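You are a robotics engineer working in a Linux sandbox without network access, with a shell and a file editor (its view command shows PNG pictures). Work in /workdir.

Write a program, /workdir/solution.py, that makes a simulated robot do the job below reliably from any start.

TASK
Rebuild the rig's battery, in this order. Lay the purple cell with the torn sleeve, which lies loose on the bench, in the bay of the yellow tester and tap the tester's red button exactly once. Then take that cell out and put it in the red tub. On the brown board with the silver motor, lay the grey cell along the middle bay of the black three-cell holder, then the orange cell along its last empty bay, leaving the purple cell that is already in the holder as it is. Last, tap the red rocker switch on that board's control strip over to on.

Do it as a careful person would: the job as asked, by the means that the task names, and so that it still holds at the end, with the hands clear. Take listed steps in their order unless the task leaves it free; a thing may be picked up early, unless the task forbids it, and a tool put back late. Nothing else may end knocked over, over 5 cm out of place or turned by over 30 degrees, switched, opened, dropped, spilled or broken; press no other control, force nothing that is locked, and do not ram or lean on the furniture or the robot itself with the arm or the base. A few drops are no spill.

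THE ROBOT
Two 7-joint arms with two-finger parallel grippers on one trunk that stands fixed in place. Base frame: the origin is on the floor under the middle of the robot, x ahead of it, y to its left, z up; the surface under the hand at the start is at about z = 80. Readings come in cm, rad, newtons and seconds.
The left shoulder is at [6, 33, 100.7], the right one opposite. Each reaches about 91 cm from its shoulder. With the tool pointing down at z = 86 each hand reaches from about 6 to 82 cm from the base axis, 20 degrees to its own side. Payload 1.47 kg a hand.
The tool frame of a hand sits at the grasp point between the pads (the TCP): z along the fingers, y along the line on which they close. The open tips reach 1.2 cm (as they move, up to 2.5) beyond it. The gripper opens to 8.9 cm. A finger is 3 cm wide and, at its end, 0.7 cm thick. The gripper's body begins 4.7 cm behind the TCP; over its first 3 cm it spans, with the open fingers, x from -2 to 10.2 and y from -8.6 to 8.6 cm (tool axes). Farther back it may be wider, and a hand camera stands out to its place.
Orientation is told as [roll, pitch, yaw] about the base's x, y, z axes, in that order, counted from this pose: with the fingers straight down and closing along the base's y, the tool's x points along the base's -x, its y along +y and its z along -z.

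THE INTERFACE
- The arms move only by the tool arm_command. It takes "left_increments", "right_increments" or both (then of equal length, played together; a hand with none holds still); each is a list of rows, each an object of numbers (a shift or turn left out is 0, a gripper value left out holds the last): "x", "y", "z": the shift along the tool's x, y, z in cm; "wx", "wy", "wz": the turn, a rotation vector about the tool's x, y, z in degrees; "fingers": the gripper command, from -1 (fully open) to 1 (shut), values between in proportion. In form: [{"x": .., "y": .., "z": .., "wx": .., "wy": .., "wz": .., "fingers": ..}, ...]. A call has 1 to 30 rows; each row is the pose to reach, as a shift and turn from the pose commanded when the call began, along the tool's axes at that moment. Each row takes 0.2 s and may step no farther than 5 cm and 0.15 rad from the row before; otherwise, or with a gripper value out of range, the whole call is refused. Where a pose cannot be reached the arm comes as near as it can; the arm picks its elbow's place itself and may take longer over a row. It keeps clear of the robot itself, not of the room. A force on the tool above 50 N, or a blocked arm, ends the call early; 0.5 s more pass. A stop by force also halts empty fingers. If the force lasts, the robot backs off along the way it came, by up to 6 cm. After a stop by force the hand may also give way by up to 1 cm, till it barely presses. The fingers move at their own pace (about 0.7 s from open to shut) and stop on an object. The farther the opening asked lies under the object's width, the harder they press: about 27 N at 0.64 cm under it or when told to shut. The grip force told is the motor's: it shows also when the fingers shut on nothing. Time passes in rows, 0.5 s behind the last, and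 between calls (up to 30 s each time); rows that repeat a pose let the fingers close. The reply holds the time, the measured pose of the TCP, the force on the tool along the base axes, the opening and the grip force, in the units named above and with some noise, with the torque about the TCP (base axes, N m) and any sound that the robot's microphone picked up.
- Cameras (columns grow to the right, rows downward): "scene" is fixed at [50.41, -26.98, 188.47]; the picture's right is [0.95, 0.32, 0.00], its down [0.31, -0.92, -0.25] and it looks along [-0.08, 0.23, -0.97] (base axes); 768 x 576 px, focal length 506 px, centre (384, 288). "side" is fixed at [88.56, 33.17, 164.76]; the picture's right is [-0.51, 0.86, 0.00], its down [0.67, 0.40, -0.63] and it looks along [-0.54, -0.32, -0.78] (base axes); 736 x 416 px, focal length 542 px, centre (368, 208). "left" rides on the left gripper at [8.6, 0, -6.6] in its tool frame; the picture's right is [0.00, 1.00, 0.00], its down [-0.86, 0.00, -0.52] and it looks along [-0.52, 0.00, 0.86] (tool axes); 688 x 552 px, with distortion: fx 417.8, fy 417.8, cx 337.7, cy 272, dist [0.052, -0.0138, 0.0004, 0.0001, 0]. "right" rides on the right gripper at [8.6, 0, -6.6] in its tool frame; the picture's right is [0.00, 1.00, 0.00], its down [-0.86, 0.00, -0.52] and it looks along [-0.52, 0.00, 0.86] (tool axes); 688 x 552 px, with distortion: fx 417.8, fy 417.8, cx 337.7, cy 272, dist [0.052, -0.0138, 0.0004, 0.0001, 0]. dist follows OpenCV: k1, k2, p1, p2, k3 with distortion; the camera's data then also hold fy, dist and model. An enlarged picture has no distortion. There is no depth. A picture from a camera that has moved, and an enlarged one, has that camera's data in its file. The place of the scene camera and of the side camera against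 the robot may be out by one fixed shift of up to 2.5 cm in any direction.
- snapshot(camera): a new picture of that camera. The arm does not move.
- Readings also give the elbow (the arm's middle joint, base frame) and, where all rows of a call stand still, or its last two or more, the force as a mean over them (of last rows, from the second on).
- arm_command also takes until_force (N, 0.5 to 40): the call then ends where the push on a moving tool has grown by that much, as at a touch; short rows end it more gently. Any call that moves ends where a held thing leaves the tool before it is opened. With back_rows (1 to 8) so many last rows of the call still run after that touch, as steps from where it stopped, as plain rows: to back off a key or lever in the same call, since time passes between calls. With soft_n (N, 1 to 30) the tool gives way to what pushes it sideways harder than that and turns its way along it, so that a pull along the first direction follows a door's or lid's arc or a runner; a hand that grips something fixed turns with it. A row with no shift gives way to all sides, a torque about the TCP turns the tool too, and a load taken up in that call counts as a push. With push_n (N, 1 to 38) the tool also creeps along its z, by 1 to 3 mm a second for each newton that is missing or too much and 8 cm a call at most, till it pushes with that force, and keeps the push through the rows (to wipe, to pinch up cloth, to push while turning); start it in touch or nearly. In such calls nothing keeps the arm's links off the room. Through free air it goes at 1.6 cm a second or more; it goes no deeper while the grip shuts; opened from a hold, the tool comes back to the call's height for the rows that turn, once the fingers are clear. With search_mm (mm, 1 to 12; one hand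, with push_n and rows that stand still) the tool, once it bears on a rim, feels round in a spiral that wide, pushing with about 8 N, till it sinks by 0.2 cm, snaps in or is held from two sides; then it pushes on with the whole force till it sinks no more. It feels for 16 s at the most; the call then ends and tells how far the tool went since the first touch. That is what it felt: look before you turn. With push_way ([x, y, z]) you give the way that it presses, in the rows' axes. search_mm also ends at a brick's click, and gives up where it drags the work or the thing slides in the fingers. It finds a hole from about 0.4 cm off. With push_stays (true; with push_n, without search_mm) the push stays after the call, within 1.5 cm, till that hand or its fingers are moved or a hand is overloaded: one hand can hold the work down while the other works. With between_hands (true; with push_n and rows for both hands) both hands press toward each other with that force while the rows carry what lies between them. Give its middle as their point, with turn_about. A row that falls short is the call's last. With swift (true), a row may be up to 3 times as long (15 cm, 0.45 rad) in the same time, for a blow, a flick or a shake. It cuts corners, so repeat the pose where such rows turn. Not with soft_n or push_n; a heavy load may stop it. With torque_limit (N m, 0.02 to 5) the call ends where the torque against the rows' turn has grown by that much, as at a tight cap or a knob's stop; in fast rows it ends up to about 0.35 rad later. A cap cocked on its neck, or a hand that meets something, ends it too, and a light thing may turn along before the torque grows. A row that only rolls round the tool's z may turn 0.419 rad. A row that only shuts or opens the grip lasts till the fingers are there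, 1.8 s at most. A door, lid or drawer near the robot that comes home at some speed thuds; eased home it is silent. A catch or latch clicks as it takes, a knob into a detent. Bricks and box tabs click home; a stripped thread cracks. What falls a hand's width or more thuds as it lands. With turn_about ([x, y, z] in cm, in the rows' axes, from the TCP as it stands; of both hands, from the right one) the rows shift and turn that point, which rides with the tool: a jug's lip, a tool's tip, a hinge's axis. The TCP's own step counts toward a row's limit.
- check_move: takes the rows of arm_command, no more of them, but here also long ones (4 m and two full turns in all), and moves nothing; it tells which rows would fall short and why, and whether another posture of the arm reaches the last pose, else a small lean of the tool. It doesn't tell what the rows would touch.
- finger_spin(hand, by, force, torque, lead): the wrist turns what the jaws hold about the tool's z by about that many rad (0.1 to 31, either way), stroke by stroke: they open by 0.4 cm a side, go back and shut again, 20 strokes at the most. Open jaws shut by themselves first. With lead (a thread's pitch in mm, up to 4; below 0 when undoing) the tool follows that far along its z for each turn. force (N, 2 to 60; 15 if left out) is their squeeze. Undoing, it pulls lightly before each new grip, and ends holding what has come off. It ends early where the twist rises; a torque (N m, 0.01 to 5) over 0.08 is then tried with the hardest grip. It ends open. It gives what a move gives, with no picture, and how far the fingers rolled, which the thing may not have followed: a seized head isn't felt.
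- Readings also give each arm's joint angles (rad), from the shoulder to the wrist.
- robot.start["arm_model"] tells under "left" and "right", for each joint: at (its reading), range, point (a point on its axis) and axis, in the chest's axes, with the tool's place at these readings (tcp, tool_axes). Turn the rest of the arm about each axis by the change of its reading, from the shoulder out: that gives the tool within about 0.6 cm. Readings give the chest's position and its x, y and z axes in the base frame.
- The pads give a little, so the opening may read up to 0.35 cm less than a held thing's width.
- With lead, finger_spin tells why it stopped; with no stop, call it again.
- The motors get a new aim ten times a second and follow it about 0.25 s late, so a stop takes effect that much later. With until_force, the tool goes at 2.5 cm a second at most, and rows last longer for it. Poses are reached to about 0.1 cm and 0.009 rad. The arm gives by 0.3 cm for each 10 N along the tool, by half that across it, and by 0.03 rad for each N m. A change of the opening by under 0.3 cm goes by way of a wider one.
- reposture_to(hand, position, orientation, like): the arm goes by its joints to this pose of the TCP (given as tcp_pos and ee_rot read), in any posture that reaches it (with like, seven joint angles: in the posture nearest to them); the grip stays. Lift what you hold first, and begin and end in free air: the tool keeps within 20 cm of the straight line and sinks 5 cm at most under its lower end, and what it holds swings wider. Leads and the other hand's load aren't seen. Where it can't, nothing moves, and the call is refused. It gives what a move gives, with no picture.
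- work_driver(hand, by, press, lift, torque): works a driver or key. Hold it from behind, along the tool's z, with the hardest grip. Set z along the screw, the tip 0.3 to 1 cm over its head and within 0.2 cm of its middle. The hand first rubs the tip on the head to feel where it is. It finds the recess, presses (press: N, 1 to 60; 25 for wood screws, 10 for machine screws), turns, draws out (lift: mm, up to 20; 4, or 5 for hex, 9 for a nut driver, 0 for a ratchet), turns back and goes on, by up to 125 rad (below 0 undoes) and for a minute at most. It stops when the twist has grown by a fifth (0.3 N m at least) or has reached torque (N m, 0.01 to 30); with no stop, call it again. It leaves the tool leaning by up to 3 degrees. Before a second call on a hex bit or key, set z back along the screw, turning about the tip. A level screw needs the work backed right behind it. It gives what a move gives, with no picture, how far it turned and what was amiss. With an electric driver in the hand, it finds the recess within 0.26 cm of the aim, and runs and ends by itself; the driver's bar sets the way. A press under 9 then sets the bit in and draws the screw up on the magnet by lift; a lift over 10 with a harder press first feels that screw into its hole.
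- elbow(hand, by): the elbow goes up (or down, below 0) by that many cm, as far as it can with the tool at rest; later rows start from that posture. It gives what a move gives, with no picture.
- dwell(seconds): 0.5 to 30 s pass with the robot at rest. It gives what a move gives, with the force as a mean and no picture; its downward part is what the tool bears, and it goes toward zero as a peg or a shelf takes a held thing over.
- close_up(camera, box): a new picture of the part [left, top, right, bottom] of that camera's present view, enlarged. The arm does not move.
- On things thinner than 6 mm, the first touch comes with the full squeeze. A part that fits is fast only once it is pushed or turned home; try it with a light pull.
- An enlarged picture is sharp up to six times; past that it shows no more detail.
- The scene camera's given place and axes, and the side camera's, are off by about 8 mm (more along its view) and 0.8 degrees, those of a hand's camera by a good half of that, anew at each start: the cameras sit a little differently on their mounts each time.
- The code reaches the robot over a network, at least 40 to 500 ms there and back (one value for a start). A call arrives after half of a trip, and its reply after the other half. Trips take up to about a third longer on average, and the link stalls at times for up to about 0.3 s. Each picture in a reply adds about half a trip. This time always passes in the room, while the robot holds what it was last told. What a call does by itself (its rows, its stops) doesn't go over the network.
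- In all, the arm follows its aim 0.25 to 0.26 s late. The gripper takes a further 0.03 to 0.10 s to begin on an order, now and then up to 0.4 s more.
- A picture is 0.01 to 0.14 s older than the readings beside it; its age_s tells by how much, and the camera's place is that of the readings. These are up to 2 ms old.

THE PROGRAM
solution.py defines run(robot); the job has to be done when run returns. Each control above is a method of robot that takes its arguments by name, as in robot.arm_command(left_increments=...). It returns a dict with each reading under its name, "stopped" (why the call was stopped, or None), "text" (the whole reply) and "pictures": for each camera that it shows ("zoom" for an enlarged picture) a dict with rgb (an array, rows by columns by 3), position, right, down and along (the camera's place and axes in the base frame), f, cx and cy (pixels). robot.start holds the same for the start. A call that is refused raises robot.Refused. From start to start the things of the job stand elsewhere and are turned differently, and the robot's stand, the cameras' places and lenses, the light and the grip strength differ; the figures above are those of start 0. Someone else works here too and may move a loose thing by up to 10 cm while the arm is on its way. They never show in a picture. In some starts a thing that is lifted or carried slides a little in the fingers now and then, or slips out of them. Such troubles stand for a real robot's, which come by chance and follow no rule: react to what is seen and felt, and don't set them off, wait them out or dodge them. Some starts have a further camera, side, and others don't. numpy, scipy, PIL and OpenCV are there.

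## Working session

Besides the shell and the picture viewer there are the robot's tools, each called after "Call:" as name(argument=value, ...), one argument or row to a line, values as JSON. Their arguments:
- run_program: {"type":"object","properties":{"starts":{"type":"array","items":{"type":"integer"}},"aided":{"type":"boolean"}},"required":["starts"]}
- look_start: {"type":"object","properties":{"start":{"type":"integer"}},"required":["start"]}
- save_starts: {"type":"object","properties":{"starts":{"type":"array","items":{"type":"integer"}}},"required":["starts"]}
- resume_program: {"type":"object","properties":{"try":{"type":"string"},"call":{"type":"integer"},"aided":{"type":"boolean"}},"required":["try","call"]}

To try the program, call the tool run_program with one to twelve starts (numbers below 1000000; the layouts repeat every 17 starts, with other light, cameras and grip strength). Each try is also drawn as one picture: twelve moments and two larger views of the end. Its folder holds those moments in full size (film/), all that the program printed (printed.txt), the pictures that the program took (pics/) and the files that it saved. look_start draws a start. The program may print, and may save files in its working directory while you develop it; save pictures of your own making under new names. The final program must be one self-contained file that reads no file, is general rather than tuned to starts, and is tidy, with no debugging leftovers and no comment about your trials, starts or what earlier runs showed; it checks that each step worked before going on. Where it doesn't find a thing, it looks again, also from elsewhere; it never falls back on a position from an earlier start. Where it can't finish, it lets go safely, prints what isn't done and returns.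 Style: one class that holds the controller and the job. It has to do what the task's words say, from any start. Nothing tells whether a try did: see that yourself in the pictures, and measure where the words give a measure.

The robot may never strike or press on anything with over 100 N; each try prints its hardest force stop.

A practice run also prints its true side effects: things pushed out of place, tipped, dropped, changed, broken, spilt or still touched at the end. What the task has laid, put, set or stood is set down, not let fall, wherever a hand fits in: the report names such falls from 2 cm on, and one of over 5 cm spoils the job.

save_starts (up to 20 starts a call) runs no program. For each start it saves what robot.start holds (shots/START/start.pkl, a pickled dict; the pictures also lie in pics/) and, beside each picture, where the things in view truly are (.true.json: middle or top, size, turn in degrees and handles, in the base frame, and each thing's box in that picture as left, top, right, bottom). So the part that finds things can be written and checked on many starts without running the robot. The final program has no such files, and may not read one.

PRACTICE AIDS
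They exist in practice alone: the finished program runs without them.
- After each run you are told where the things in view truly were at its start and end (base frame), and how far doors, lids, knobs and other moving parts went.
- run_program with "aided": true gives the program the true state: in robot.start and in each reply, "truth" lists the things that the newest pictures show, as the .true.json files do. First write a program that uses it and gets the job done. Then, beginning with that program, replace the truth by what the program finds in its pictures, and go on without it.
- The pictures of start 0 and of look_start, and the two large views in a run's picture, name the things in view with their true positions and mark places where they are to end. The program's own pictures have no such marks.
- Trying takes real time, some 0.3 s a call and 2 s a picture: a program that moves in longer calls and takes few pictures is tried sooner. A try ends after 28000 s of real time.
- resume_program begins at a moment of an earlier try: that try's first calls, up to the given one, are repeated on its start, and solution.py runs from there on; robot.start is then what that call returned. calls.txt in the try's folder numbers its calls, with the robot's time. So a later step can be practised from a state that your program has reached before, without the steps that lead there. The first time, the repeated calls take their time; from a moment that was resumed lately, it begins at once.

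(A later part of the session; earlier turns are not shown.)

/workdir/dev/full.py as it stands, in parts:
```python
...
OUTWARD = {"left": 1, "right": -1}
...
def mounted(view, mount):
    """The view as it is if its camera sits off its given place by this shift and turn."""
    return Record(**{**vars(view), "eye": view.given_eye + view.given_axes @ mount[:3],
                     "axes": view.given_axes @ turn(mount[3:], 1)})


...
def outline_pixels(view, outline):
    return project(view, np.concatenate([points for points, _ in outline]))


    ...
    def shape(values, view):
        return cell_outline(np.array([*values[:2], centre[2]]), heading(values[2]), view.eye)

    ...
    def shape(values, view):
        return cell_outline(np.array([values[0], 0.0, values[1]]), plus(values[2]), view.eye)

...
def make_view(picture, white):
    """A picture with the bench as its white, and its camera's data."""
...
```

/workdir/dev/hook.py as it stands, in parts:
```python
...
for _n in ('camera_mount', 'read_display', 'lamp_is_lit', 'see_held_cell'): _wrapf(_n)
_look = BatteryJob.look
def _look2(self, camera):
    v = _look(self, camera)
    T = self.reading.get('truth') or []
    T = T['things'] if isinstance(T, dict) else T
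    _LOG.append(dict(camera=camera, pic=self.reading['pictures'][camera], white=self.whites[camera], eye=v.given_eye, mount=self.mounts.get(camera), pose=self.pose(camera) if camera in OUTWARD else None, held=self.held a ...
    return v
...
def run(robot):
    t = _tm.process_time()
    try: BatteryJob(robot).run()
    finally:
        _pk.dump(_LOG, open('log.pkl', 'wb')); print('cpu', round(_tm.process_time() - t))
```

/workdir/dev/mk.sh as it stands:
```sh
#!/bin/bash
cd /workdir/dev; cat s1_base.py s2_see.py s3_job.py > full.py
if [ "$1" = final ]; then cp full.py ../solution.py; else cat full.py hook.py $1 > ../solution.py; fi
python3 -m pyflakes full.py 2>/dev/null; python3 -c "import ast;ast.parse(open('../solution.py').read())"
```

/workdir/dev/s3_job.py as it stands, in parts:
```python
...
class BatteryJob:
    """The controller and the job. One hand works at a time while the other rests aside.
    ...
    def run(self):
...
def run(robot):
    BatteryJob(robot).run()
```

```bash
cd /workdir/dev && cat s3_job.py
```

```text
def facing(thing, way):
    """The yaw of a hand whose camera is at a thing's plus end (way 1) or minus end (way -1)."""
    return thing.yaw + (way < 0) * np.pi


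def tester_bay(tester):
    """rest: how high over its seat a held cell is when the fingertips land beside the bay."""
    return Record(centre=on(tester, TESTER_SEAT), yaw=tester.yaw, rest=0.1, lean=0.0)


def holder_bay(index, holder):
    """The cells alternate in direction. A slight lean takes one finger over the neighbour."""
    odd = index % 2
    return Record(centre=on(holder, [-BAY_STAGGER * odd, BAY_PITCH * index, 0.0]),
                  yaw=holder.yaw + np.pi * odd, rest=0.8, lean=0.18)


def best_of(things):
    return max(things, key=lambda thing: thing.score, default=None)


class BatteryJob:
    """The controller and the job. One hand works at a time while the other rests aside.

    A step that goes wrong raises RuntimeError, and is begun again with empty hands.
    """

    def __init__(self, robot):
        start = robot.start
        self.robot, self.reading = robot, start
        self.aim = {hand: self.pose(hand) for hand in OUTWARD}
        self.shoulder = {hand: np.dot(start["arm_model"][hand]["point"][0], start["chest axes"])
                         + start["chest position"] for hand in OUTWARD}
        self.whites = {camera: bench_white(picture) for camera, picture in start["pictures"].items()}
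        self.overview = [make_view(picture, self.whites[camera])
                         for camera, picture in start["pictures"].items()]
        self.mounts, self.eye_errors = {}, {hand: [] for hand in OUTWARD}
        self.finders = {"tester": see_testers, "holder": see_holders, "tub": see_tubs}
        self.finders.update({f"{colour} cell": partial(see_loose_cells, colour)
                             for colour in ("purple", "grey", "orange")})
        self.known, self.leads, self.doubts = {}, {}, []
        self.hand = self.held = self.view = None
        self.brought, self.tapped = set(), False

    # Moving

    def pose(self, hand):
        axes = Rotation.from_euler("xyz", self.reading[f"{hand}_ee_rot"]).as_matrix() @ TOOL_DOWN
        return np.array(self.reading[f"{hand}_tcp_pos"], float), axes

    def opening(self):
        return self.reading[f"{self.hand}_finger_gap"]

    def wrist(self, hand, place, yaw):
        """About where the last joint stands when the hand is at this place and yaw."""
        return wrapped(OUTWARD[hand] * (yaw - bearing(place - self.shoulder[hand])))

    def easier_way(self, *things):
        """The end of these things at which the camera leaves the wrist the most room."""
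        return min((1, -1), key=lambda way: max(
            abs(self.wrist(self.hand, thing.centre, facing(thing, way))) for thing in things))

    def reaches(self, hand, place, axes):
        return np.linalg.norm(place - WRIST * axes[:, 2] - self.shoulder[hand]) < WRIST_REACH

    def nearer_hand(self, place):
        return min(OUTWARD, key=lambda hand: span(place, self.shoulder[hand]))

    def play(self, poses, opening=None, **options):
        """One call through these poses. Tells whether it ended at a touch that was asked for."""
        origin, frame = self.aim[self.hand]
        rows = []
        for place, axes in poses:
            values = np.r_[(place - origin) @ frame, np.degrees(twist(frame, axes))]
            rows.append(dict(zip(("x", "y", "z", "wx", "wy", "wz"), values.tolist())))
            if opening is not None:
                rows[-1]["fingers"] = 1 - 2 * opening / FULL_OPENING
        self.reading = self.robot.arm_command(**{f"{self.hand}_increments": rows}, **options)
        trouble = self.reading["stopped"] or ("out of reach" in self.reading["text"] and "out of reach")
        self.aim[self.hand] = self.pose(self.hand) if trouble else poses[-1]
        if self.held and self.opening() < 1.4:
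            name, self.held = self.held.name, None
            self.leads[name] = Record(centre=at_height(self.pose(self.hand)[0], BENCH), score=9.0)
            raise RuntimeError(f"the {name} slipped out of the fingers")
        if trouble and not ("until_force" in options and "as was asked" in trouble):
            raise RuntimeError(f"the {self.hand} arm stopped: {trouble}")
        return bool(trouble)

    def move(self, *path, pace=3.0, opening=None, **options):
        """Goes straight from pose to pose, by so many cm a row. Tells whether it ended at a touch."""
        poses = []
        for (start, frame), (end, axes) in zip((self.aim[self.hand], *path), path):
            swing = twist(frame, axes)
            count = int(max(np.linalg.norm(end - start) / pace, np.linalg.norm(swing) / 0.12)) + 1
            poses += [(start + (end - start) * part, frame @ turn(swing, part))
                      for part in np.arange(1, count + 1) / count]
        poses.append(poses[-1])
        return any(self.play(poses[first:first + 24], opening, **options)
                   for first in range(0, len(poses), 24))

    def shift(self, by, **options):
        place, axes = self.aim[self.hand]
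        return self.move((place + by, axes), **options)

    def set_fingers(self, opening):
        self.play([self.aim[self.hand]] * 4, opening)

    def settle(self, place, axes):
        """Goes to a pose in free air, and makes up for what the arm misses it by."""
        for _ in range(3):
            self.move((place, axes), pace=2.0)
            self.aim[self.hand] = at, frame = self.pose(self.hand)
            if np.abs(at - place).max() < 0.06 and np.abs(twist(frame, axes)).max() < 0.008:
                return

    def touch(self, depth, force):
        """Goes down till the hand meets something, and gives the tool's height there."""
        self.shift(-depth * UP, pace=0.3, until_force=force)
        return self.pose(self.hand)[0][2]

    def travel(self, place, axes, opening=None):
        """Goes over what stands on the bench to a pose, turning the way that the wrist allows."""
        start, frame = self.aim[self.hand]
        level = CARRY_HEIGHT if self.held else CRUISE_HEIGHT
        first, last = (at_height(end, max(end[2], level)) for end in (start, place))
        if not self.reaches(self.hand, last, axes):
            raise RuntimeError(f"a place is out of the {self.hand} arm's reach")
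        shoulder, yaw = self.shoulder[self.hand], bearing(axes[:, 0])
        roll = self.wrist(self.hand, place, yaw) - self.reading[f"{self.hand}_joint angles"][6]
        about = OUTWARD[self.hand] * roll + bearing(place - shoulder) - bearing(start - shoulder)
        total = about + wrapped(yaw - bearing(frame[:, 0]) - about)
        tilt = twist(frame, turn(UP, -total) @ axes)
        count = int(abs(total)) + 1
        path = [(first + (last - first) * part, turn(UP, total * part) @ frame @ turn(tilt, part))
                for part in np.arange(count + 1) / count]
        if opening is not None and start[2] < level - 0.5:
            self.move(path.pop(0))
        self.move(*path, (place, axes), opening=opening)

    def lookout(self, hand, index):
        x, y, side = LOOKOUTS[index]
        place = np.array([x, y * OUTWARD[hand], SURVEY_HEIGHT])
        return place, upright(side * OUTWARD[hand] * np.pi / 2)

    def use(self, hand):
        """Sends the working hand to rest, unless it is this one, and goes on with this one."""
        if self.hand not in (None, hand):
            self.travel(*self.lookout(self.hand, 0))
        self.hand = hand

    def stow(self, hand):
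        """Brings an arm from free air to its resting place, with the elbow up and the wrist free."""
        place, axes = self.lookout(hand, 0)
        swing = -OUTWARD[hand] * bearing(place - self.shoulder[hand])
        posture = [swing, -0.6, 0.0, 2.3, 0.0, 1.4, self.wrist(hand, place, bearing(axes[:, 0]))]
        orientation = Rotation.from_matrix(axes @ TOOL_DOWN).as_euler("xyz")
        self.reading = self.robot.reposture_to(hand=hand, position=place.tolist(),
                                               orientation=orientation.tolist(),
                                               like=[float(angle) for angle in posture])
        self.aim[hand] = self.pose(hand)

    # Looking

    def look(self, camera):
        self.reading = self.robot.snapshot(camera=camera)
        view = make_view(self.reading["pictures"][camera], self.whites[camera])
        if camera in OUTWARD:
            place, axes = self.pose(camera)
            self.eye_errors[camera].append(view.eye - place - axes @ CAMERA_IN_TOOL)
            view.given_eye = view.eye - np.mean(self.eye_errors[camera], axis=0)
            view = mounted(view, self.mounts.get(camera, np.zeros(6)))
        self.view = view
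        return view

    def look_down_on(self, name, place):
        """Looks for a thing round this place, from high above it."""
        outward = bearing(place - self.shoulder[self.hand])
        yaw = bearing(self.aim[self.hand][1][:, 0])
        yaw = outward + np.clip(wrapped(yaw - outward), -2.0, 2.0)
        over = at_height(place + 2.5 * heading(yaw), BENCH + 20.0)
        while not self.reaches(self.hand, over, upright(yaw)):
            over -= heading(outward)
        self.travel(over, upright(yaw))
        return best_of(self.finders[name](self.look(self.hand), near=place, reach=16.0))

    def survey(self):
        self.use(None)
        return [self.look(camera) for camera in self.whites]

    def wide_views(self):
        """Pictures of the bench: those in hand, then new ones from ever more places."""
        yield self.overview
        self.overview = self.survey()
        yield self.overview
        for hand, index in itertools.product(OUTWARD, range(1, len(LOOKOUTS))):
            self.use(hand)
            self.travel(*self.lookout(hand, index), opening=FULL_OPENING)
            yield [self.look(hand)]

    def locate(self, name):
        """Where a thing was last seen. If that isn't known, follows up hints till one holds."""
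        if name in self.known:
            return self.known[name]
        tried = []
        for views in self.wide_views():
            hints = [hint for view in views for hint in self.finders[name](view)]
            hints += [self.leads.pop(name)] if name in self.leads else []
            hints.sort(key=lambda hint: sum(span(hint.centre, place) < 3 for place in self.doubts)
                       - hint.score)
            limit = len(tried) + 2
            for hint in hints:
                hand = self.nearer_hand(hint.centre)
                if (len(tried) < limit and all(span(hint.centre, place) > 4 for place in tried)
                        and span(hint.centre, self.shoulder[hand]) < (72 if "cell" in name else 82)):
                    tried.append(hint.centre)
                    self.use(hand)
                    thing = self.look_down_on(name, hint.centre)
                    if thing:
                        self.known[name] = thing
                        return thing
        raise RuntimeError(f"the {name} is nowhere to be seen")

    def home_in(self, name, viewpoint, opening=None):
        """Goes to viewpoint(thing) till a picture from there shows the thing where it was expected."""
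        thing = self.known[name]
        for _ in range(4):
            self.travel(*viewpoint(thing), opening=opening)
            seen = best_of(self.finders[name](self.look(self.hand), near=thing.centre, reach=14.0))
            there = (seen and span(seen.centre, thing.centre) < 1.0
                     and abs(np.sin(seen.yaw - thing.yaw)) < 0.2)
            thing = seen or self.look_down_on(name, thing.centre)
            if not thing:
                break
            self.known[name] = thing
            if there:
                return thing
        self.doubts.append(self.known.pop(name).centre)
        raise RuntimeError(f"lost sight of the {name}")

    def shows(self, colour, thing, box):
        """How much of a box round a thing has this colour in the last picture."""
        plan = plan_view(self.view, thing.centre[2] - BENCH, 0.1, thing.centre, 8.0)
        return share(plan, coloured(plan, colour), thing.centre, thing.yaw, box)

    def measure_grip(self):
        """Finds in the last picture how the held cell lies in the fingers."""
        view = Record(**{**vars(self.view), "given_eye": CAMERA_IN_TOOL, "given_axes": CAMERA_AXES})
        grip = see_held_cell(mounted(view, self.mounts[self.hand]), self.held.way)
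        if (grip.score < 0.4 or abs(grip.pitch) > 0.09 or abs(grip.centre[2] - GRIP_DEPTH) > 0.28
                or abs(grip.centre[0] - self.held.way * GRIP_SHIFT) > 0.9):
            raise RuntimeError(f"the {self.held.name} lies badly in the fingers")
        return grip

    # Handling cells

    def grip(self):
        self.set_fingers(0.0)
        if not 1.55 < self.opening() < 2.15:
            raise RuntimeError("the fingers did not close on a cell")

    def pick_up(self, name, goal):
        """Takes a loose cell with the hand that suits both it and the place where it is to go."""
        cell = self.locate(name)
        self.use(min(OUTWARD, key=lambda hand: max(span(cell.centre, self.shoulder[hand]) + 15,
                                                   span(goal.centre, self.shoulder[hand]))))

        def viewpoint(cell):
            return (at_height(on(cell, [-GRIP_SHIFT, 0, 0]), CRUISE_HEIGHT),
                    upright(facing(cell, self.easier_way(cell, goal))))

        cell = self.home_in(name, viewpoint, GRASP_OPENING)
        over, axes = viewpoint(cell)
        self.travel(at_height(over, BENCH + TIP + 2.6), axes)
        ground = self.touch(3.2, 3.0) - TIP
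        if abs(ground - BENCH) > 0.5:
            raise RuntimeError(f"the fingers met something beside the {name}")
        self.settle(at_height(over, ground + RADIUS + GRIP_DEPTH), axes)
        self.grip()
        self.held = Record(name=name, way=self.easier_way(cell, goal), spare=self.known.pop(name))
        self.held.spare.pose = at_height(over, CARRY_HEIGHT), axes
        self.shift((CARRY_HEIGHT - self.aim[self.hand][0][2]) * UP, pace=1.5)

    def set_down(self):
        """Lowers the held cell till it bears on the bench or the tub's floor, and lets it go."""
        self.shift((BENCH + 5.4 - self.aim[self.hand][0][2]) * UP, pace=0.5, until_force=4.0)
        if self.touch(self.aim[self.hand][0][2] - BENCH - TIP, 3.0) > BENCH + 5.0:
            raise RuntimeError(f"something is in the way of the {self.held.name}")
        self.held = None
        self.set_fingers(GRASP_OPENING)
        self.shift((CRUISE_HEIGHT - self.aim[self.hand][0][2]) * UP)

    def bay_axes(self, bay, way):
        """Tool axes for work at a bay, leant about its length no more than the reach asks for."""
        away = heading(bay.yaw + np.pi / 2)
        away *= np.sign(away @ (bay.centre - self.shoulder[self.hand]))
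        pitch = turn(np.cross(UP, heading(bay.yaw)), LAY_TILT)
        for lean in np.arange(bay.lean, 0.45, 0.02):
            axes = leaning(upright(facing(bay, way)), away, lean)
            if (self.reaches(self.hand, bay.centre + 4 * UP - 2 * axes[:, 2], pitch @ axes)
                    and self.reaches(self.hand, at_height(bay.centre, CRUISE_HEIGHT), axes)):
                break
        return axes

    def over_bay(self, bay):
        """A pose from which the camera sees the tester's display or the cell in the holder."""
        axes = self.bay_axes(bay, self.held.way if self.held else self.easier_way(bay))
        place = at_height(bay.centre, CARRY_HEIGHT if self.held else CRUISE_HEIGHT)
        aside = 6 * axes[:, 2] * [1, 1, 0] + axes[:, 0] * [1, 1, 0]
        return place - aside, axes

    def lay_in(self, bay):
        """Sets the plus end against its stud, then lowers the minus end past the spring."""
        grip, level, plus = self.measure_grip(), self.bay_axes(bay, self.held.way), heading(bay.yaw)

        def pose(back, height, tilt):
            axes = turn(np.cross(UP, plus), tilt - grip.pitch) @ level
            end = bay.centre + (HALF_LENGTH - back) * plus + height * UP
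            return end - axes @ (grip.centre + HALF_LENGTH * grip.plus), axes

        self.settle(*pose(0.42, 2.4, LAY_TILT))
        if self.move(pose(0.42, 0.7, LAY_TILT), pace=0.3, until_force=7.0):
            raise RuntimeError(f"the {self.held.name} met something over its bay")
        self.move(pose(-0.08, 0.7, LAY_TILT), pose(-0.03, bay.rest - 0.7, 0.0), pace=0.2)
        self.held = None
        place, axes = self.pose(self.hand)
        self.move((place + 0.08 * UP, axes), pace=0.4)
        self.set_fingers(2.5)
        self.shift(2.6 * UP, pace=1.0)
        self.set_fingers(PRESS_OPENING)
        return level

    def press(self, bay, axes, along, drag=None):
        """Presses on the cell in a bay with the fingertips astride it, and gives its height there.

        With drag, a cell that stays high is pressed harder and drawn that far toward the spring.
        """
        seated = on(bay, [along, 0, 0]) - PRESS_DEPTH * axes[:, 2]
        self.move((seated + 2.4 * UP, axes), opening=PRESS_OPENING)
        height = self.touch(3.4, 9.0) - seated[2]
        if drag is not None and height > 0.25:
            self.shift(-0.9 * UP, pace=0.3)
            self.shift(-0.5 * UP - drag * heading(bay.yaw), pace=0.12)
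        self.move((seated + 2.4 * UP, axes))
        return height

    def straighten(self, bay, axes):
        """Draws a minus end that has strayed onto its neighbour back over the spring."""
        astride = on(bay, [-1.9, 0, bay.rest + 0.3]) - TIP * axes[:, 2]
        self.move((astride + 2.4 * UP, axes), opening=3.6)
        self.set_fingers(3.6)
        self.move((astride, axes), pace=0.3, until_force=4.0)
        self.set_fingers(1.6)
        self.shift(-0.9 * UP, pace=0.2)
        self.move(self.pose(self.hand), pace=0.4)
        self.set_fingers(2.5)
        self.shift(2.6 * UP, pace=1.0)
        self.set_fingers(PRESS_OPENING)

    def seat(self, bay, axes):
        """Presses the cell in a bay home. Tells whether there is one."""
        for _ in range(3):
            height = self.press(bay, axes, 0.0)
            if height < 0.25:
                return height > -0.35
            if self.press(bay, axes, -1.5) > self.press(bay, axes, 1.5, drag=0.5) + 0.15:
                self.straighten(bay, axes)
                self.press(bay, axes, -1.5, drag=0.0)
        raise RuntimeError("a cell does not go home in its bay")

    def fill(self, name, station, bay_of, lane=None):
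        """Brings a loose cell to its seat in a bay of the tester or the holder."""
        def viewpoint(thing):
            return self.over_bay(bay_of(thing))

        bay = bay_of(self.locate(station))
        if name in self.brought:
            self.use(self.nearer_hand(bay.centre))
            bay = bay_of(self.home_in(station, viewpoint, PRESS_OPENING))
            if self.seat(bay, self.bay_axes(bay, self.easier_way(bay))):
                return
            self.brought.remove(name)
        self.pick_up(name, bay)
        for place in lane(self.aim[self.hand][0]) if lane else ():
            self.travel(at_height(place, CARRY_HEIGHT), self.aim[self.hand][1])
        self.brought.add(name)
        bay = bay_of(self.home_in(station, viewpoint))
        if not self.seat(bay, self.lay_in(bay)):
            raise RuntimeError(f"the {name} is not in its bay")

    def lever_out(self, bay):
        """Takes the cell out of the tester, which would come along if it were simply lifted.

        The fingertips hold the tester down by its walls and rock back, raising the plus end.
        """
        way, plus = self.easier_way(bay), heading(bay.yaw)
        axes = upright(facing(bay, way))
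        grasp = at_height(on(bay, [-LEVER_SHIFT, 0, 0]), BENCH + TESTER_WALL + TIP)
        self.travel(grasp + 1.6 * UP, axes, opening=2.4)
        self.settle(grasp + 1.6 * UP, axes)
        if abs(self.touch(2.2, 3.0) - grasp[2]) > 0.3:
            raise RuntimeError("the fingers did not come down beside the cell")
        self.grip()
        place, axes = self.pose(self.hand)
        pivot = place + TIP * axes[:, 2] - FINGER_HALF_WIDTH * plus
        rocks = [turn(np.cross(plus, UP), angle) for angle in np.linspace(0, 0.32, 9)]
        self.move(*[(pivot + rock @ (place - pivot) - 1.1 * UP, rock @ axes) for rock in rocks], pace=0.3)
        self.shift(3.0 * UP, pace=0.5)
        spare = Record(centre=on(bay, [0, -6.5, 0]), yaw=bay.yaw)
        spare.pose = at_height(spare.centre, CARRY_HEIGHT), axes
        self.held = Record(name="purple cell", way=way, spare=spare)
        self.move((at_height(place, CARRY_HEIGHT), axes))

    def tap(self, top, axes):
        """Presses once with shut fingers and comes straight back. Tells how far down it stopped."""
        start = top + (TIP + 0.9) * UP
        self.travel(start + 2.0 * UP, axes, opening=0.0)
        self.settle(start, axes)
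        poses = [(start - depth * UP, axes) for depth in np.r_[np.arange(0.2, 1.9, 0.2), 0.6, -0.6]]
        if not self.play(poses, until_force=6.0, back_rows=2):
            return np.inf
        return start[2] + 1.5 - self.pose(self.hand)[0][2]

    # The steps

    def prepare(self):
        for hand in OUTWARD:
            self.stow(hand)
        self.overview += self.survey()

    def calibrate(self, hand):
        """Learns how a hand's camera sits on its mount by viewing the tester from several sides."""
        tester = self.locate("tester")
        self.use(hand)
        views, testers = [], []
        for side, pitch in ((1.4, 0.0), (0.0, 0.45), (0.0, -0.1), (-1.4, 0.0)):
            def viewpoint(tester):
                middle = on(tester, [0, 2, 2])
                yaw = bearing(middle - self.shoulder[hand]) + OUTWARD[hand] * side
                axes = leaning(upright(yaw), heading(yaw), pitch)
                place = middle - axes @ (CAMERA_IN_TOOL + 20 * CAMERA_AXES[:, 2])
                while not self.reaches(hand, place, axes):
                    place -= heading(bearing(middle - self.shoulder[hand]))
                return place, axes

            testers.append(self.home_in("tester", viewpoint, FULL_OPENING))
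            views.append(self.view)
        mount, tester, agreement = camera_mount(views, testers)
        if agreement < 0.7:
            raise RuntimeError("the views of the tester disagree")
        self.mounts[hand], self.known["tester"] = mount, tester

    def view_tester(self):
        self.locate("tester")
        return self.home_in("tester", lambda tester: self.over_bay(tester_bay(tester)))

    def test_cell(self):
        """Taps the button, and never again once a tap has been felt or its result shows."""
        self.use(self.nearer_hand(self.locate("tester").centre))
        tester = self.view_tester()
        lit, digits = read_display(self.view, tester)
        if not self.tapped and (lit < 0.3 or digits < 0.2):
            axes = upright(facing(tester, self.easier_way(tester)))
            self.tapped = 0.05 < self.tap(on(tester, TESTER_BUTTON), axes) < 0.45
            tester = self.view_tester()
            lit, digits = read_display(self.view, tester)
        if not self.tapped and (lit < 0.3 or digits < 0.2):
            raise RuntimeError("the tap missed the button")

    def over_tub(self, tub):
        yaw = facing(tub, self.easier_way(tub))
        if self.held:
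            place = at_height(tub.centre - self.held.way * 1.4 * heading(yaw), CARRY_HEIGHT)
        else:
            place = at_height(tub.centre, CRUISE_HEIGHT + 3)
        outward = heading(bearing(place - self.shoulder[self.hand]))
        for lean in np.arange(0, 0.4, 0.02):
            axes = leaning(upright(yaw), outward, lean)
            if self.reaches(self.hand, place, axes):
                break
        return place, axes

    def tub_has_cell(self):
        self.use(self.nearer_hand(self.locate("tub").centre))
        tub = self.home_in("tub", self.over_tub)
        floor = Record(centre=at_height(tub.centre, BENCH + 1.5), yaw=tub.yaw)
        return self.shows("purple", floor, (-5.5, 5.5, -4.5, 4.5)) > 0.03

    def bin_cell(self):
        tub = self.locate("tub")
        self.locate("tester")
        self.use(self.nearer_hand(tub.centre))
        bay = tester_bay(self.view_tester())
        if self.shows("purple", bay, (-2.5, 2.5, -0.6, 0.6)) > 0.3:
            self.lever_out(bay)
        elif self.tub_has_cell():
            return
        else:
            self.pick_up("purple cell", tub)
        self.move(self.over_tub(self.home_in("tub", self.over_tub)))
        self.set_down()
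        if not self.tub_has_cell():
            raise RuntimeError("the purple cell is not in the tub")

    def fill_holder(self, name, index):
        holder = self.locate("holder")

        def lane(start):
            """Places that lead round the control strip, over the bare bench in front of the board."""
            along, across, _ = (start - holder.centre) @ turn(UP, holder.yaw)
            front = BOARD_FRONT + 4.0
            return on(holder, [[along, front, 0], [0, front, 0]][int(across > front):])

        self.fill(name, "holder", partial(holder_bay, index), lane)

    def switch_on(self):
        """The rocker's side for on is the one toward the back of the board."""
        holder = self.locate("holder")
        hint = on(holder, ROCKER_HINT)
        self.finders["rocker"] = partial(see_rockers, near=hint, reach=12.0)
        self.leads["rocker"] = Record(centre=hint, score=9.0)
        self.use(self.nearer_hand(self.locate("rocker").centre))
        axes = upright(holder.yaw)

        def viewpoint(rocker):
            return at_height(rocker.centre - 2.5 * heading(holder.yaw), CRUISE_HEIGHT), axes

        rocker = self.home_in("rocker", viewpoint, 0.0)
        if not lamp_is_lit(self.view, rocker):
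            self.tap(rocker.centre + 0.9 * heading(holder.yaw - np.pi / 2), axes)
            rocker = self.home_in("rocker", viewpoint)
        if not lamp_is_lit(self.view, rocker):
            raise RuntimeError("the lamp beside the rocker stays dark")

    def recover(self):
        """Puts a held cell down on the bench, lets go and draws the arm back."""
        if self.hand is None:
            return
        if self.held:
            name, spare = self.held.name, self.held.spare
            self.travel(*spare.pose)
            self.set_down()
            self.known[name] = spare
            self.brought.discard(name)
        elif 1.4 < self.opening() < 2.3:
            self.set_fingers(2.6)
        place, axes = self.pose(self.hand)
        self.move((at_height(place, max(place[2], CRUISE_HEIGHT)), axes))
        place, axes = self.aim[self.hand]
        self.move((place + (self.lookout(self.hand, 0)[0] - place) * 0.5, axes))
        self.stow(self.hand)
        self.hand = None

    def attempt(self, step, tries):
        for _ in range(tries):
            try:
                step()
                return True
            except (RuntimeError, self.robot.Refused) as trouble:
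                print(f"Setback: {trouble}")
                if step != self.recover:
                    self.attempt(self.recover, 3)
        return False

    def run(self):
        steps = [
            ("look over the bench", self.prepare),
            *((f"gauge the {hand} camera", partial(self.calibrate, hand)) for hand in OUTWARD),
            ("lay the torn cell in the tester", partial(self.fill, "purple cell", "tester", tester_bay)),
            ("tap the tester's button", self.test_cell),
            ("put the torn cell in the tub", self.bin_cell),
            ("lay the grey cell in the middle bay", partial(self.fill_holder, "grey cell", 1)),
            ("lay the orange cell in the last bay", partial(self.fill_holder, "orange cell", 2)),
            ("switch the rocker on", self.switch_on),
        ]
        for index, (_, step) in enumerate(steps):
            if not self.attempt(step, 7):
                print("Not done: " + "; ".join(name for name, _ in steps[index:]))
                return
        self.attempt(partial(self.use, None), 2)
        print("Done.")


def run(robot):
    BatteryJob(robot).run()
```

```bash
cd /workdir/dev && python3 - <<'E'
s=open('s3_job.py').read()
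s=s.replace('''        self.reading = self.robot.snapshot(camera=camera)
        view = make_view(self.reading["pictures"][camera], self.whites[camera])
''','''        picture = self.robot.snapshot(camera=camera)["pictures"][camera]
        view = make_view(picture, self.whites[camera])
''')
open('s3_job.py','w').write(s)
s=open('hook.py').read()
s=s.replace('''    v = _look(self, camera)
    T = self.reading.get('truth') or []
''','''    v = _look(self, camera)
    snap = _SNAP[0]
    T = snap.get('truth') or []
''').replace("pic=self.reading['pictures'][camera]","pic=snap['pictures'][camera]")
s=s.replace('''    try: BatteryJob(robot).run()''','''    try: BatteryJob(_Proxy(robot)).run()''')
s=s.replace('''_look = BatteryJob.look
''','''_SNAP = [None]
class _Proxy:
    def __init__(self, r): self._r = r
    def __getattr__(self, n): return getattr(self._r, n)
    def snapshot(self, **k):
        _SNAP[0] = self._r.snapshot(**k); return _SNAP[0]
_look = BatteryJob.look
''')
open('hook.py','w').write(s)
E
./mk.sh
```

```text
(no output)
```

Call:
run_program(
  starts=[0],
  aided=true,
)

```text
start 0: the program ran to its end; ended at 576 s after 275 calls; force stops 0; side effects: none; picture: runs/015_start0/film.png
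truly, at the start (base frame, cm): lithium cell with the torn sleeve middle [40.2, 13.4, 80.9], turned -123.0 degrees; tester bay top [48.0, -16.8, 81.3], turned -90.0 degrees; test button middle [44.1, -19.9, 82.3], slid to -0.0 (shut 0.0, open 0.2); spent cell tub middle [35.8, -45.1, 82.0], turned -19.0 degrees; grey lithium cell middle [48.6, 22.0, 80.9], turned 59.0 degrees; centre holder bay top [69.6, -2.8, 80.4], turned -88.0 degrees; orange lithium cell middle [35.0, 30.4, 80.9], turned 76.0 degrees; front holder bay top [67.6, -2.4, 80.4], turned -88.0 degrees; load switch middle [58.8, 20.0, 82.4], turned to -12.0 degrees (shut -12.0, open 12.0); cell tester middle [45.4, -17.0, 81.5], turned -90.0 degrees; tester bay spring middle [48.0, -20.2, 82.2], slid to -0.16 (shut -0.2, open 0.1); charge switch middle [58.8, 15.5, 82.4], turned to -12.0 degrees (shut -12.0, open 12.0); speed dial middle [58.8, 10.5, 82.9], turned to 0.0 degrees (shut 0.0, open 240.0); fibreboard offcut middle [58.0, 35.0, 80.1], turned -20.0 degrees; fan test button middle [58.8, 4.8, 82.5], slid to -0.0 (shut 0.0, open 0.2); battery board middle [64.0, 8.5, 82.2], turned -90.0 degrees
truly, at the end (base frame, cm): lithium cell with the torn sleeve middle [36.3, -44.8, 81.1], turned -19.0 degrees; tester bay top [47.9, -16.7, 81.3], turned -91.0 degrees; test button middle [44.0, -19.9, 82.3], slid to -0.0 (shut 0.0, open 0.2); spent cell tub middle [35.8, -45.1, 82.0], turned -19.0 degrees; grey lithium cell middle [48.6, 22.0, 80.9], turned 59.0 degrees; centre holder bay top [69.6, -2.8, 80.4], turned -88.0 degrees; orange lithium cell middle [35.0, 30.4, 80.9], turned 76.0 degrees; front holder bay top [67.6, -2.4, 80.4], turned -88.0 degrees; load switch middle [58.8, 20.0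, 82.4], turned to -12.0 degrees (shut -12.0, open 12.0); cap middle [41.5, -70.0, 92.9], turned -90.0 degrees; bottle of rinse water middle [41.5, -70.0, 86.8], turned -90.0 degrees; fibreboard offcut middle [58.0, 35.0, 80.1], turned -20.0 degrees; cell tester middle [45.4, -17.0, 81.5], turned -91.0 degrees; flux cleaning toothbrush middle [32.5, -75.0, 80.8], turned -82.0 degrees; fibreboard mounting pad middle [59.0, -26.5, 80.3], turned -98.0 degrees; wired circuit board middle [66.0, 50.0, 81.0], turned -84.0 degrees
truly, parts that move: test button slides from 0 (shut) to 2 (open) mm: -0 at the start, -0 to -0 on the way, -0 at the end; load switch turns from -12 (shut) to 12 (open) degrees: -12 at the start, -12 to -12 on the way, -12 at the end; tester bay spring slides from -2 (shut) to 1 (open) mm: -1.6 at the start, -1.6 to 1.4 on the way, -1.6 at the end; charge switch turns from -12 (shut) to 12 (open) degrees: -12 at the start, -12 to -12 on the way, -12 at the end; speed dial turns from 0 (shut) to 240 (open) degrees: 0 at the start, 0 to 0 on the way, 0 at the end; fan test button slides from 0 (shut) to 2 (open) mm: -0 at the start, -0 to -0 on the way, -0 at the end; front holder bay spring slides from -2 (shut) to 1 (open) mm: -1.6 at the start, -1.6 to -1.6 on the way, -1.6 at the end; cooling fan rotor turns from 0 (shut) to 360 (open) degrees: -0 at the start, -0 to -0 on the way, -0 at the end
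_down_on grey cell -> {centre=[34.07 10.47 80.92] yaw=-127.50 score=1.16 parts=[0.34 0.75 0.14 0.29 0.15]}
[395s #57 l] look_down_on grey cell -> {centre=[48.61 22.68 80.92] yaw=47.92 score=2.13 parts=[0.61 0.36 0.66 0.35 0.51]}
[406s #59 l] look_down_on grey cell -> {centre=[33.46 14.98 80.92] yaw=-133.99 score=1.13 parts=[0.37 0.79 0.15 0.23 0.16]}
[416s #61 l] look_down_on grey cell -> None
Setback: lost sight of the grey cell
[433s #62 l] look_down_on grey cell -> {centre=[48.65 22.19 80.92] yaw=58.23 score=2.93 parts=[0.71 0.21 0.43 0.54 0.82]}
[438s #64 l] look_down_on grey cell -> {centre=[34.35 10.55 80.92] yaw=-125.54 score=1.15 parts=[0.34 0.77 0.15 0.25 0.15]}
[448s #66 l] look_down_on grey cell -> {centre=[48.29 22.58 80.92] yaw=50.83 score=1.47 parts=[0.62 0.36 0.48 0.38 0.34]}
[458s #68 l] look_down_on grey cell -> {centre=[33.45 14.13 80.92] yaw=-130.98 score=1.14 parts=[0.32 0.8  0.16 0.25 0.17]}
[469s #70 l] look_down_on grey cell -> {centre=[48.89 22.76 80.92] yaw=-132.04 score=1.36 parts=[0.75 0.3  0.21 0.23 0.15]}
Setback: lost sight of the grey cell
[486s #71 l] look_down_on grey cell -> {centre=[48.65 22.15 80.92] yaw=58.36 score=2.92 parts=[0.71 0.19 0.45 0.51 0.81]}
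[491s #73 l] look_down_on grey cell -> {centre=[33.95  9.97 80.92] yaw=-127.57 score=1.16 parts=[0.36 0.74 0.12 0.3  0.15]}
[501s #75 l] look_down_on grey cell -> {centre=[48.82 22.53 80.92] yaw=51.85 score=2.38 parts=[0.54 0.31 0.64 0.51 0.57]}
[512s #77 l] look_down_on grey cell -> {centre=[33.41 12.67 80.92] yaw=48.63 score=1.15 parts=[0.78 0.29 0.22 0.22 0.16]}
[517s #79 l] look_down_on grey cell -> {centre=[25.46  5.8  80.92] yaw=-89.70 score=1.44 parts=[0.84 0.71 0.15 0.3  0.33]}
Setback: lost sight of the grey cell
[532s #80 l] look_down_on grey cell -> {centre=[48.67 22.12 80.92] yaw=58.04 score=2.92 parts=[0.71 0.19 0.48 0.53 0.8 ]}
[537s #82 l] look_down_on grey cell -> {centre=[34.04 10.6  80.92] yaw=-127.83 score=1.18 parts=[0.35 0.75 0.13 0.29 0.17]}
[548s #84 l] look_down_on grey cell -> {centre=[48.58 22.62 80.92] yaw=47.92 score=2.14 parts=[0.67 0.36 0.66 0.38 0.49]}
[558s #86 l] look_down_on grey cell -> {centre=[33.54 14.98 80.92] yaw=-133.99 score=1.12 parts=[0.35 0.8  0.16 0.23 0.16]}
[568s #88 l] look_down_on grey cell -> {centre=[49.13 22.83 80.92] yaw=44.97 score=1.32 parts=[0.36 0.71 0.21 0.21 0.22]}
Setback: lost sight of the grey cell
Not done: lay the grey cell in the middle bay; lay the orange cell in the last bay; switch the rocker on
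cpu 81
```

```bash
cd /workdir && head -120 runs/015_start0/printed.txt | cut -c1-200; ls runs/015_start0 | head; ls runs/015_start0/pics | wc -l
```

```text
[15s #5 r] look_down_on tester -> {centre=[ 48.09 -17.52  80.  ] yaw=89.71 score=1.57}
[24s #6 l] home_in tester 8.90 -> {centre=[ 48.11 -16.84  80.  ] yaw=90.44 score=1.53}
[28s #7 l] home_in tester 8.90 -> {centre=[ 48.22 -16.88  80.  ] yaw=90.00 score=1.61}
[31s #8 l] home_in tester 8.90 -> {centre=[ 48.23 -16.99  80.  ] yaw=89.86 score=1.35}
[34s #9 l] home_in tester 8.90 -> {centre=[ 48.23 -17.    80.  ] yaw=90.14 score=1.33}
      camera_mount (array([ 0.19, -0.04, -0.57]), array([-0.07, -0.19, -0.07]), '{centre=[ 48.09 -16.97  80.  ] yaw=90.02}', 0.88)
[47s #10 r] home_in tester 8.90 -> {centre=[ 48.4  -17.45  80.  ] yaw=89.86 score=1.51}
[52s #11 r] home_in tester 8.90 -> {centre=[ 48.59 -16.85  80.  ] yaw=90.00 score=1.75}
[54s #12 r] home_in tester 8.90 -> {centre=[ 48.69 -16.9   80.  ] yaw=89.86 score=1.54}
[58s #13 r] home_in tester 8.90 -> {centre=[ 48.06 -16.52  80.  ] yaw=90.00 score=1.43}
      camera_mount (array([ 0.  ,  0.5 , -0.35]), array([-0.02, -0.05, -0.13]), '{centre=[ 48.07 -16.99  80.  ] yaw=89.97}', 0.97)
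[74s #14 l] look_down_on purple cell -> {centre=[40.26 13.47 80.92] yaw=-122.62 score=2.89 parts=[0.39 0.66 0.7  0.41 0.67]}
[77s #15 l] home_in purple cell 3.20 -> {centre=[40.19 13.36 80.92] yaw=-123.27 score=2.79 parts=[0.4  0.48 0.7  0.33 0.59]}
[81s #15 l] touch 3.20 3.00 -> 82.49
[93s #16 l] home_in tester -> {centre=[ 47.95 -17.01  80.  ] yaw=90.57 score=1.52}
      see_held_cell {centre=[-0.39  0.    1.95] pitch=-2.62 score=0.56 parts=[0.45 0.49 0.76 0.67 0.4 ]}
Setback: the purple cell lies badly in the fingers
[104s #16 l] touch 2.92 3.00 -> 83.22
[118s #17 l] home_in purple cell 3.20 -> {centre=[40.49 13.39 80.92] yaw=-123.93 score=2.84 parts=[0.4  0.47 0.72 0.36 0.65]}
[122s #17 l] touch 3.20 3.00 -> 82.48
[134s #18 l] home_in tester -> {centre=[ 47.94 -17.02  80.  ] yaw=90.00 score=1.58}
      see_held_cell {centre=[-0.57  0.    2.  ] pitch=-3.93 score=0.56 parts=[0.53 0.49 0.7  0.71 0.36]}
[134s #18 l] measure_grip  -> {centre=[-0.57  0.    2.  ] pitch=-3.93 score=0.56 parts=[0.53 0.49 0.7  0.71 0.36]}
        F [-1.2  1.4 12.5] [47.91, -17.3, 84.68] 
[152s #18 l] touch 3.40 9.00 -> 85.44
[153s #18 l] press 0.00 -> 0.06
[167s #19 r] home_in tester -> {centre=[ 47.91 -16.79  80.  ] yaw=90.72 score=1.52}
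      read_display (0.83, 0.04)
        F [-0.5  0.3  0.5] [43.95, -19.8, 87.29] ['heard: click']
[175s #19 r] tap  -> inf
[177s #20 r] home_in tester -> {centre=[ 47.92 -16.77  80.  ] yaw=90.86 score=1.61}
      read_display (0.83, 0.22)
[181s #21 r] look_down_on tub -> {centre=[ 35.79 -44.91  84.  ] yaw=160.82 score=1.93}
[184s #22 r] home_in tester -> {centre=[ 47.91 -16.8   80.  ] yaw=90.72 score=1.46}
[184s #22 r] shows purple -> 0.99
[191s #22 r] touch 2.20 3.00 -> 84.48
        F [-4.7 -0.9 18.7] [48.01, -19.17, 84.89] 
[204s #23 r] home_in tub -> {centre=[ 35.76 -45.1   84.  ] yaw=160.71 score=1.84}
[209s #23 r] touch 2.92 3.00 -> 83.49
[214s #24 r] home_in tub -> {centre=[ 35.89 -45.14  84.  ] yaw=160.71 score=1.90}
[214s #24 r] shows purple -> 0.11
[223s #25 r] look_down_on holder -> {centre=[71.85 -2.15 81.4 ] yaw=92.21 score=2.85 parts=[0.79 0.82 0.87 0.63 0.87]}
[237s #26 l] look_down_on grey cell -> {centre=[48.67 22.15 80.92] yaw=58.69 score=2.91 parts=[0.72 0.17 0.45 0.5  0.81]}
[242s #28 l] look_down_on grey cell -> {centre=[34.19 10.11 80.92] yaw=-127.04 score=1.16 parts=[0.33 0.76 0.14 0.28 0.17]}
[252s #30 l] look_down_on grey cell -> {centre=[48.84 22.51 80.92] yaw=51.85 score=2.33 parts=[0.53 0.33 0.65 0.48 0.59]}
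[262s #32 l] look_down_on grey cell -> {centre=[34.25 13.61 80.92] yaw=50.27 score=1.17 parts=[0.8  0.33 0.23 0.2  0.18]}
[268s #34 l] look_down_on grey cell -> None
Setback: lost sight of the grey cell
[282s #35 l] look_down_on grey cell -> {centre=[48.67 22.14 80.92] yaw=58.04 score=2.93 parts=[0.71 0.2  0.51 0.57 0.79]}
[286s #37 l] look_down_on grey cell -> {centre=[33.99 10.17 80.92] yaw=-127.83 score=1.16 parts=[0.34 0.76 0.14 0.3  0.17]}
[297s #39 l] look_down_on grey cell -> {centre=[48.7  22.67 80.92] yaw=47.26 score=2.29 parts=[0.67 0.34 0.63 0.42 0.53]}
[307s #41 l] look_down_on grey cell -> {centre=[33.39 14.91 80.92] yaw=-134.64 score=1.09 parts=[0.34 0.8  0.15 0.22 0.17]}
[317s #43 l] look_down_on grey cell -> None
Setback: lost sight of the grey cell
[334s #44 l] look_down_on grey cell -> {centre=[48.65 22.12 80.92] yaw=58.04 score=2.91 parts=[0.71 0.17 0.47 0.54 0.79]}
[339s #46 l] look_down_on grey cell -> {centre=[34.01 10.47 80.92] yaw=-127.50 score=1.17 parts=[0.35 0.75 0.12 0.29 0.17]}
[349s #48 l] look_down_on grey cell -> {centre=[48.66 22.64 80.92] yaw=47.92 score=2.19 parts=[0.65 0.35 0.64 0.39 0.58]}
[360s #50 l] look_down_on grey cell -> {centre=[33.42 14.9  80.92] yaw=47.65 score=1.10 parts=[0.8  0.31 0.17 0.22 0.16]}
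[365s #52 l] look_down_on grey cell -> {centre=[25.55  7.55 80.92] yaw=-90.03 score=1.37 parts=[0.7  0.67 0.16 0.15 0.34]}
Setback: lost sight of the grey cell
[380s #53 l] look_down_on grey cell -> {centre=[48.65 22.16 80.92] yaw=58.04 score=2.93 parts=[0.71 0.2  0.51 0.56 0.79]}
[385s #55 l] look_down_on grey cell -> {centre=[34.07 10.47 80.92] yaw=-127.50 score=1.16 parts=[0.34 0.75 0.14 0.29 0.15]}
[395s #57 l] look_down_on grey cell -> {centre=[48.61 22.68 80.92] yaw=47.92 score=2.13 parts=[0.61 0.36 0.66 0.35 0.51]}
[406s #59 l] look_down_on grey cell -> {centre=[33.46 14.98 80.92] yaw=-133.99 score=1.13 parts=[0.37 0.79 0.15 0.23 0.16]}
[416s #61 l] look_down_on grey cell -> None
Setback: lost sight of the grey cell
[433s #62 l] look_down_on grey cell -> {centre=[48.65 22.19 80.92] yaw=58.23 score=2.93 parts=[0.71 0.21 0.43 0.54 0.82]}
[438s #64 l] look_down_on grey cell -> {centre=[34.35 10.55 80.92] yaw=-125.54 score=1.15 parts=[0.34 0.77 0.15 0.25 0.15]}
[448s #66 l] look_down_on grey cell -> {centre=[48.29 22.58 80.92] yaw=50.83 score=1.47 parts=[0.62 0.36 0.48 0.38 0.34]}
[458s #68 l] look_down_on grey cell -> {centre=[33.45 14.13 80.92] yaw=-130.98 score=1.14 parts=[0.32 0.8  0.16 0.25 0.17]}
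[469s #70 l] look_down_on grey cell -> {centre=[48.89 22.76 80.92] yaw=-132.04 score=1.36 parts=[0.75 0.3  0.21 0.23 0.15]}
Setback: lost sight of the grey cell
[486s #71 l] look_down_on grey cell -> {centre=[48.65 22.15 80.92] yaw=58.36 score=2.92 parts=[0.71 0.19 0.45 0.51 0.81]}
[491s #73 l] look_down_on grey cell -> {centre=[33.95  9.97 80.92] yaw=-127.57 score=1.16 parts=[0.36 0.74 0.12 0.3  0.15]}
[501s #75 l] look_down_on grey cell -> {centre=[48.82 22.53 80.92] yaw=51.85 score=2.38 parts=[0.54 0.31 0.64 0.51 0.57]}
[512s #77 l] look_down_on grey cell -> {centre=[33.41 12.67 80.92] yaw=48.63 score=1.15 parts=[0.78 0.29 0.22 0.22 0.16]}
[517s #79 l] look_down_on grey cell -> {centre=[25.46  5.8  80.92] yaw=-89.70 score=1.44 parts=[0.84 0.71 0.15 0.3  0.33]}
Setback: lost sight of the grey cell
[532s #80 l] look_down_on grey cell -> {centre=[48.67 22.12 80.92] yaw=58.04 score=2.92 parts=[0.71 0.19 0.48 0.53 0.8 ]}
[537s #82 l] look_down_on grey cell -> {centre=[34.04 10.6  80.92] yaw=-127.83 score=1.18 parts=[0.35 0.75 0.13 0.29 0.17]}
[548s #84 l] look_down_on grey cell -> {centre=[48.58 22.62 80.92] yaw=47.92 score=2.14 parts=[0.67 0.36 0.66 0.38 0.49]}
[558s #86 l] look_down_on grey cell -> {centre=[33.54 14.98 80.92] yaw=-133.99 score=1.12 parts=[0.35 0.8  0.16 0.23 0.16]}
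[568s #88 l] look_down_on grey cell -> {centre=[49.13 22.83 80.92] yaw=44.97 score=1.32 parts=[0.36 0.71 0.21 0.21 0.22]}
Setback: lost sight of the grey cell
Not done: lay the grey cell in the middle bay; lay the orange cell in the last bay; switch the rocker on
cpu 81
calls.txt
film
film.png
log.pkl
pics
printed.txt
solution.py
184
```

```bash
cd /workdir && grep -n -i "click\|back" runs/015_start0/calls.txt | cut -c1-400 | head; cat dev/common.py; cat > dev/lg.py <<'E'
import pickle, sys, numpy as np, cv2
sys.path.insert(0,'/workdir/dev')
from full import *
np.set_printoptions(suppress=True, precision=2, linewidth=200)
def load(run):
    import glob
    return pickle.load(open(glob.glob(f'/workdir/runs/{run}*/log.pkl')[0],'rb'))
def view_of(e):
    v = make_view(e['pic'], e['white']); v.given_eye = e['eye']
    return mounted(v, e['mount'] if e['mount'] is not None else np.zeros(6)) if e['camera'] in OUTWARD else v
def sheet(ims, name, cols=3, scale=1.0):
    h=max(i.shape[0] for i in ims); w=max(i.shape[1] for i in ims)
    rows=(len(ims)+cols-1)//cols
    out=np.zeros((rows*h,cols*w,3),np.uint8)
    for k,i in enumerate(ims):
        out[k//cols*h:k//cols*h+i.shape[0], k%cols*w:k%cols*w+i.shape[1]]=i
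    if scale!=1: out=cv2.resize(out,None,fx=scale,fy=scale,interpolation=cv2.INTER_AREA)
    cv2.imwrite('/workdir/dev/'+name, out[...,::-1])
def draw(im, view, outline, col=(0,255,0), k=1):
    for p in outline_pixels(view, outline):
        cv2.circle(im,(int(round((p[0]+.5)*k-.5)),int(round((p[1]+.5)*k-.5))),1,col,-1)
    return im
E
cd dev; python3 - <<'E'
from lg import *
L=load('015')
sheet([L[i]['pic']['rgb'] for i in (14,15,25,26,27,28)],'v.png',3,0.8)
E
```

```text
import pickle, json, glob, os, numpy as np, cv2
def start(n): return pickle.load(open(f'/workdir/shots/{n}/start.pkl','rb'))
def truth(n):
    out={}
    for f in glob.glob(f'/workdir/shots/{n}/pics/*.true.json'):
        for t in json.load(open(f))['things']: out[t['name']]=t
    return out
def save(name,rgb): cv2.imwrite(name,cv2.cvtColor(np.ascontiguousarray(rgb),cv2.COLOR_RGB2BGR))
def grid(ims,n):
    h=max(i.shape[0] for i in ims); w=max(i.shape[1] for i in ims)
    rows=-(-len(ims)//n)
    G=np.zeros((rows*h,n*w,3),np.uint8)
    for k,i in enumerate(ims):
        if i.ndim==2: i=np.dstack([i]*3)
        G[k//n*h:k//n*h+i.shape[0],k%n*w:k%n*w+i.shape[1]]=i
    return G
```

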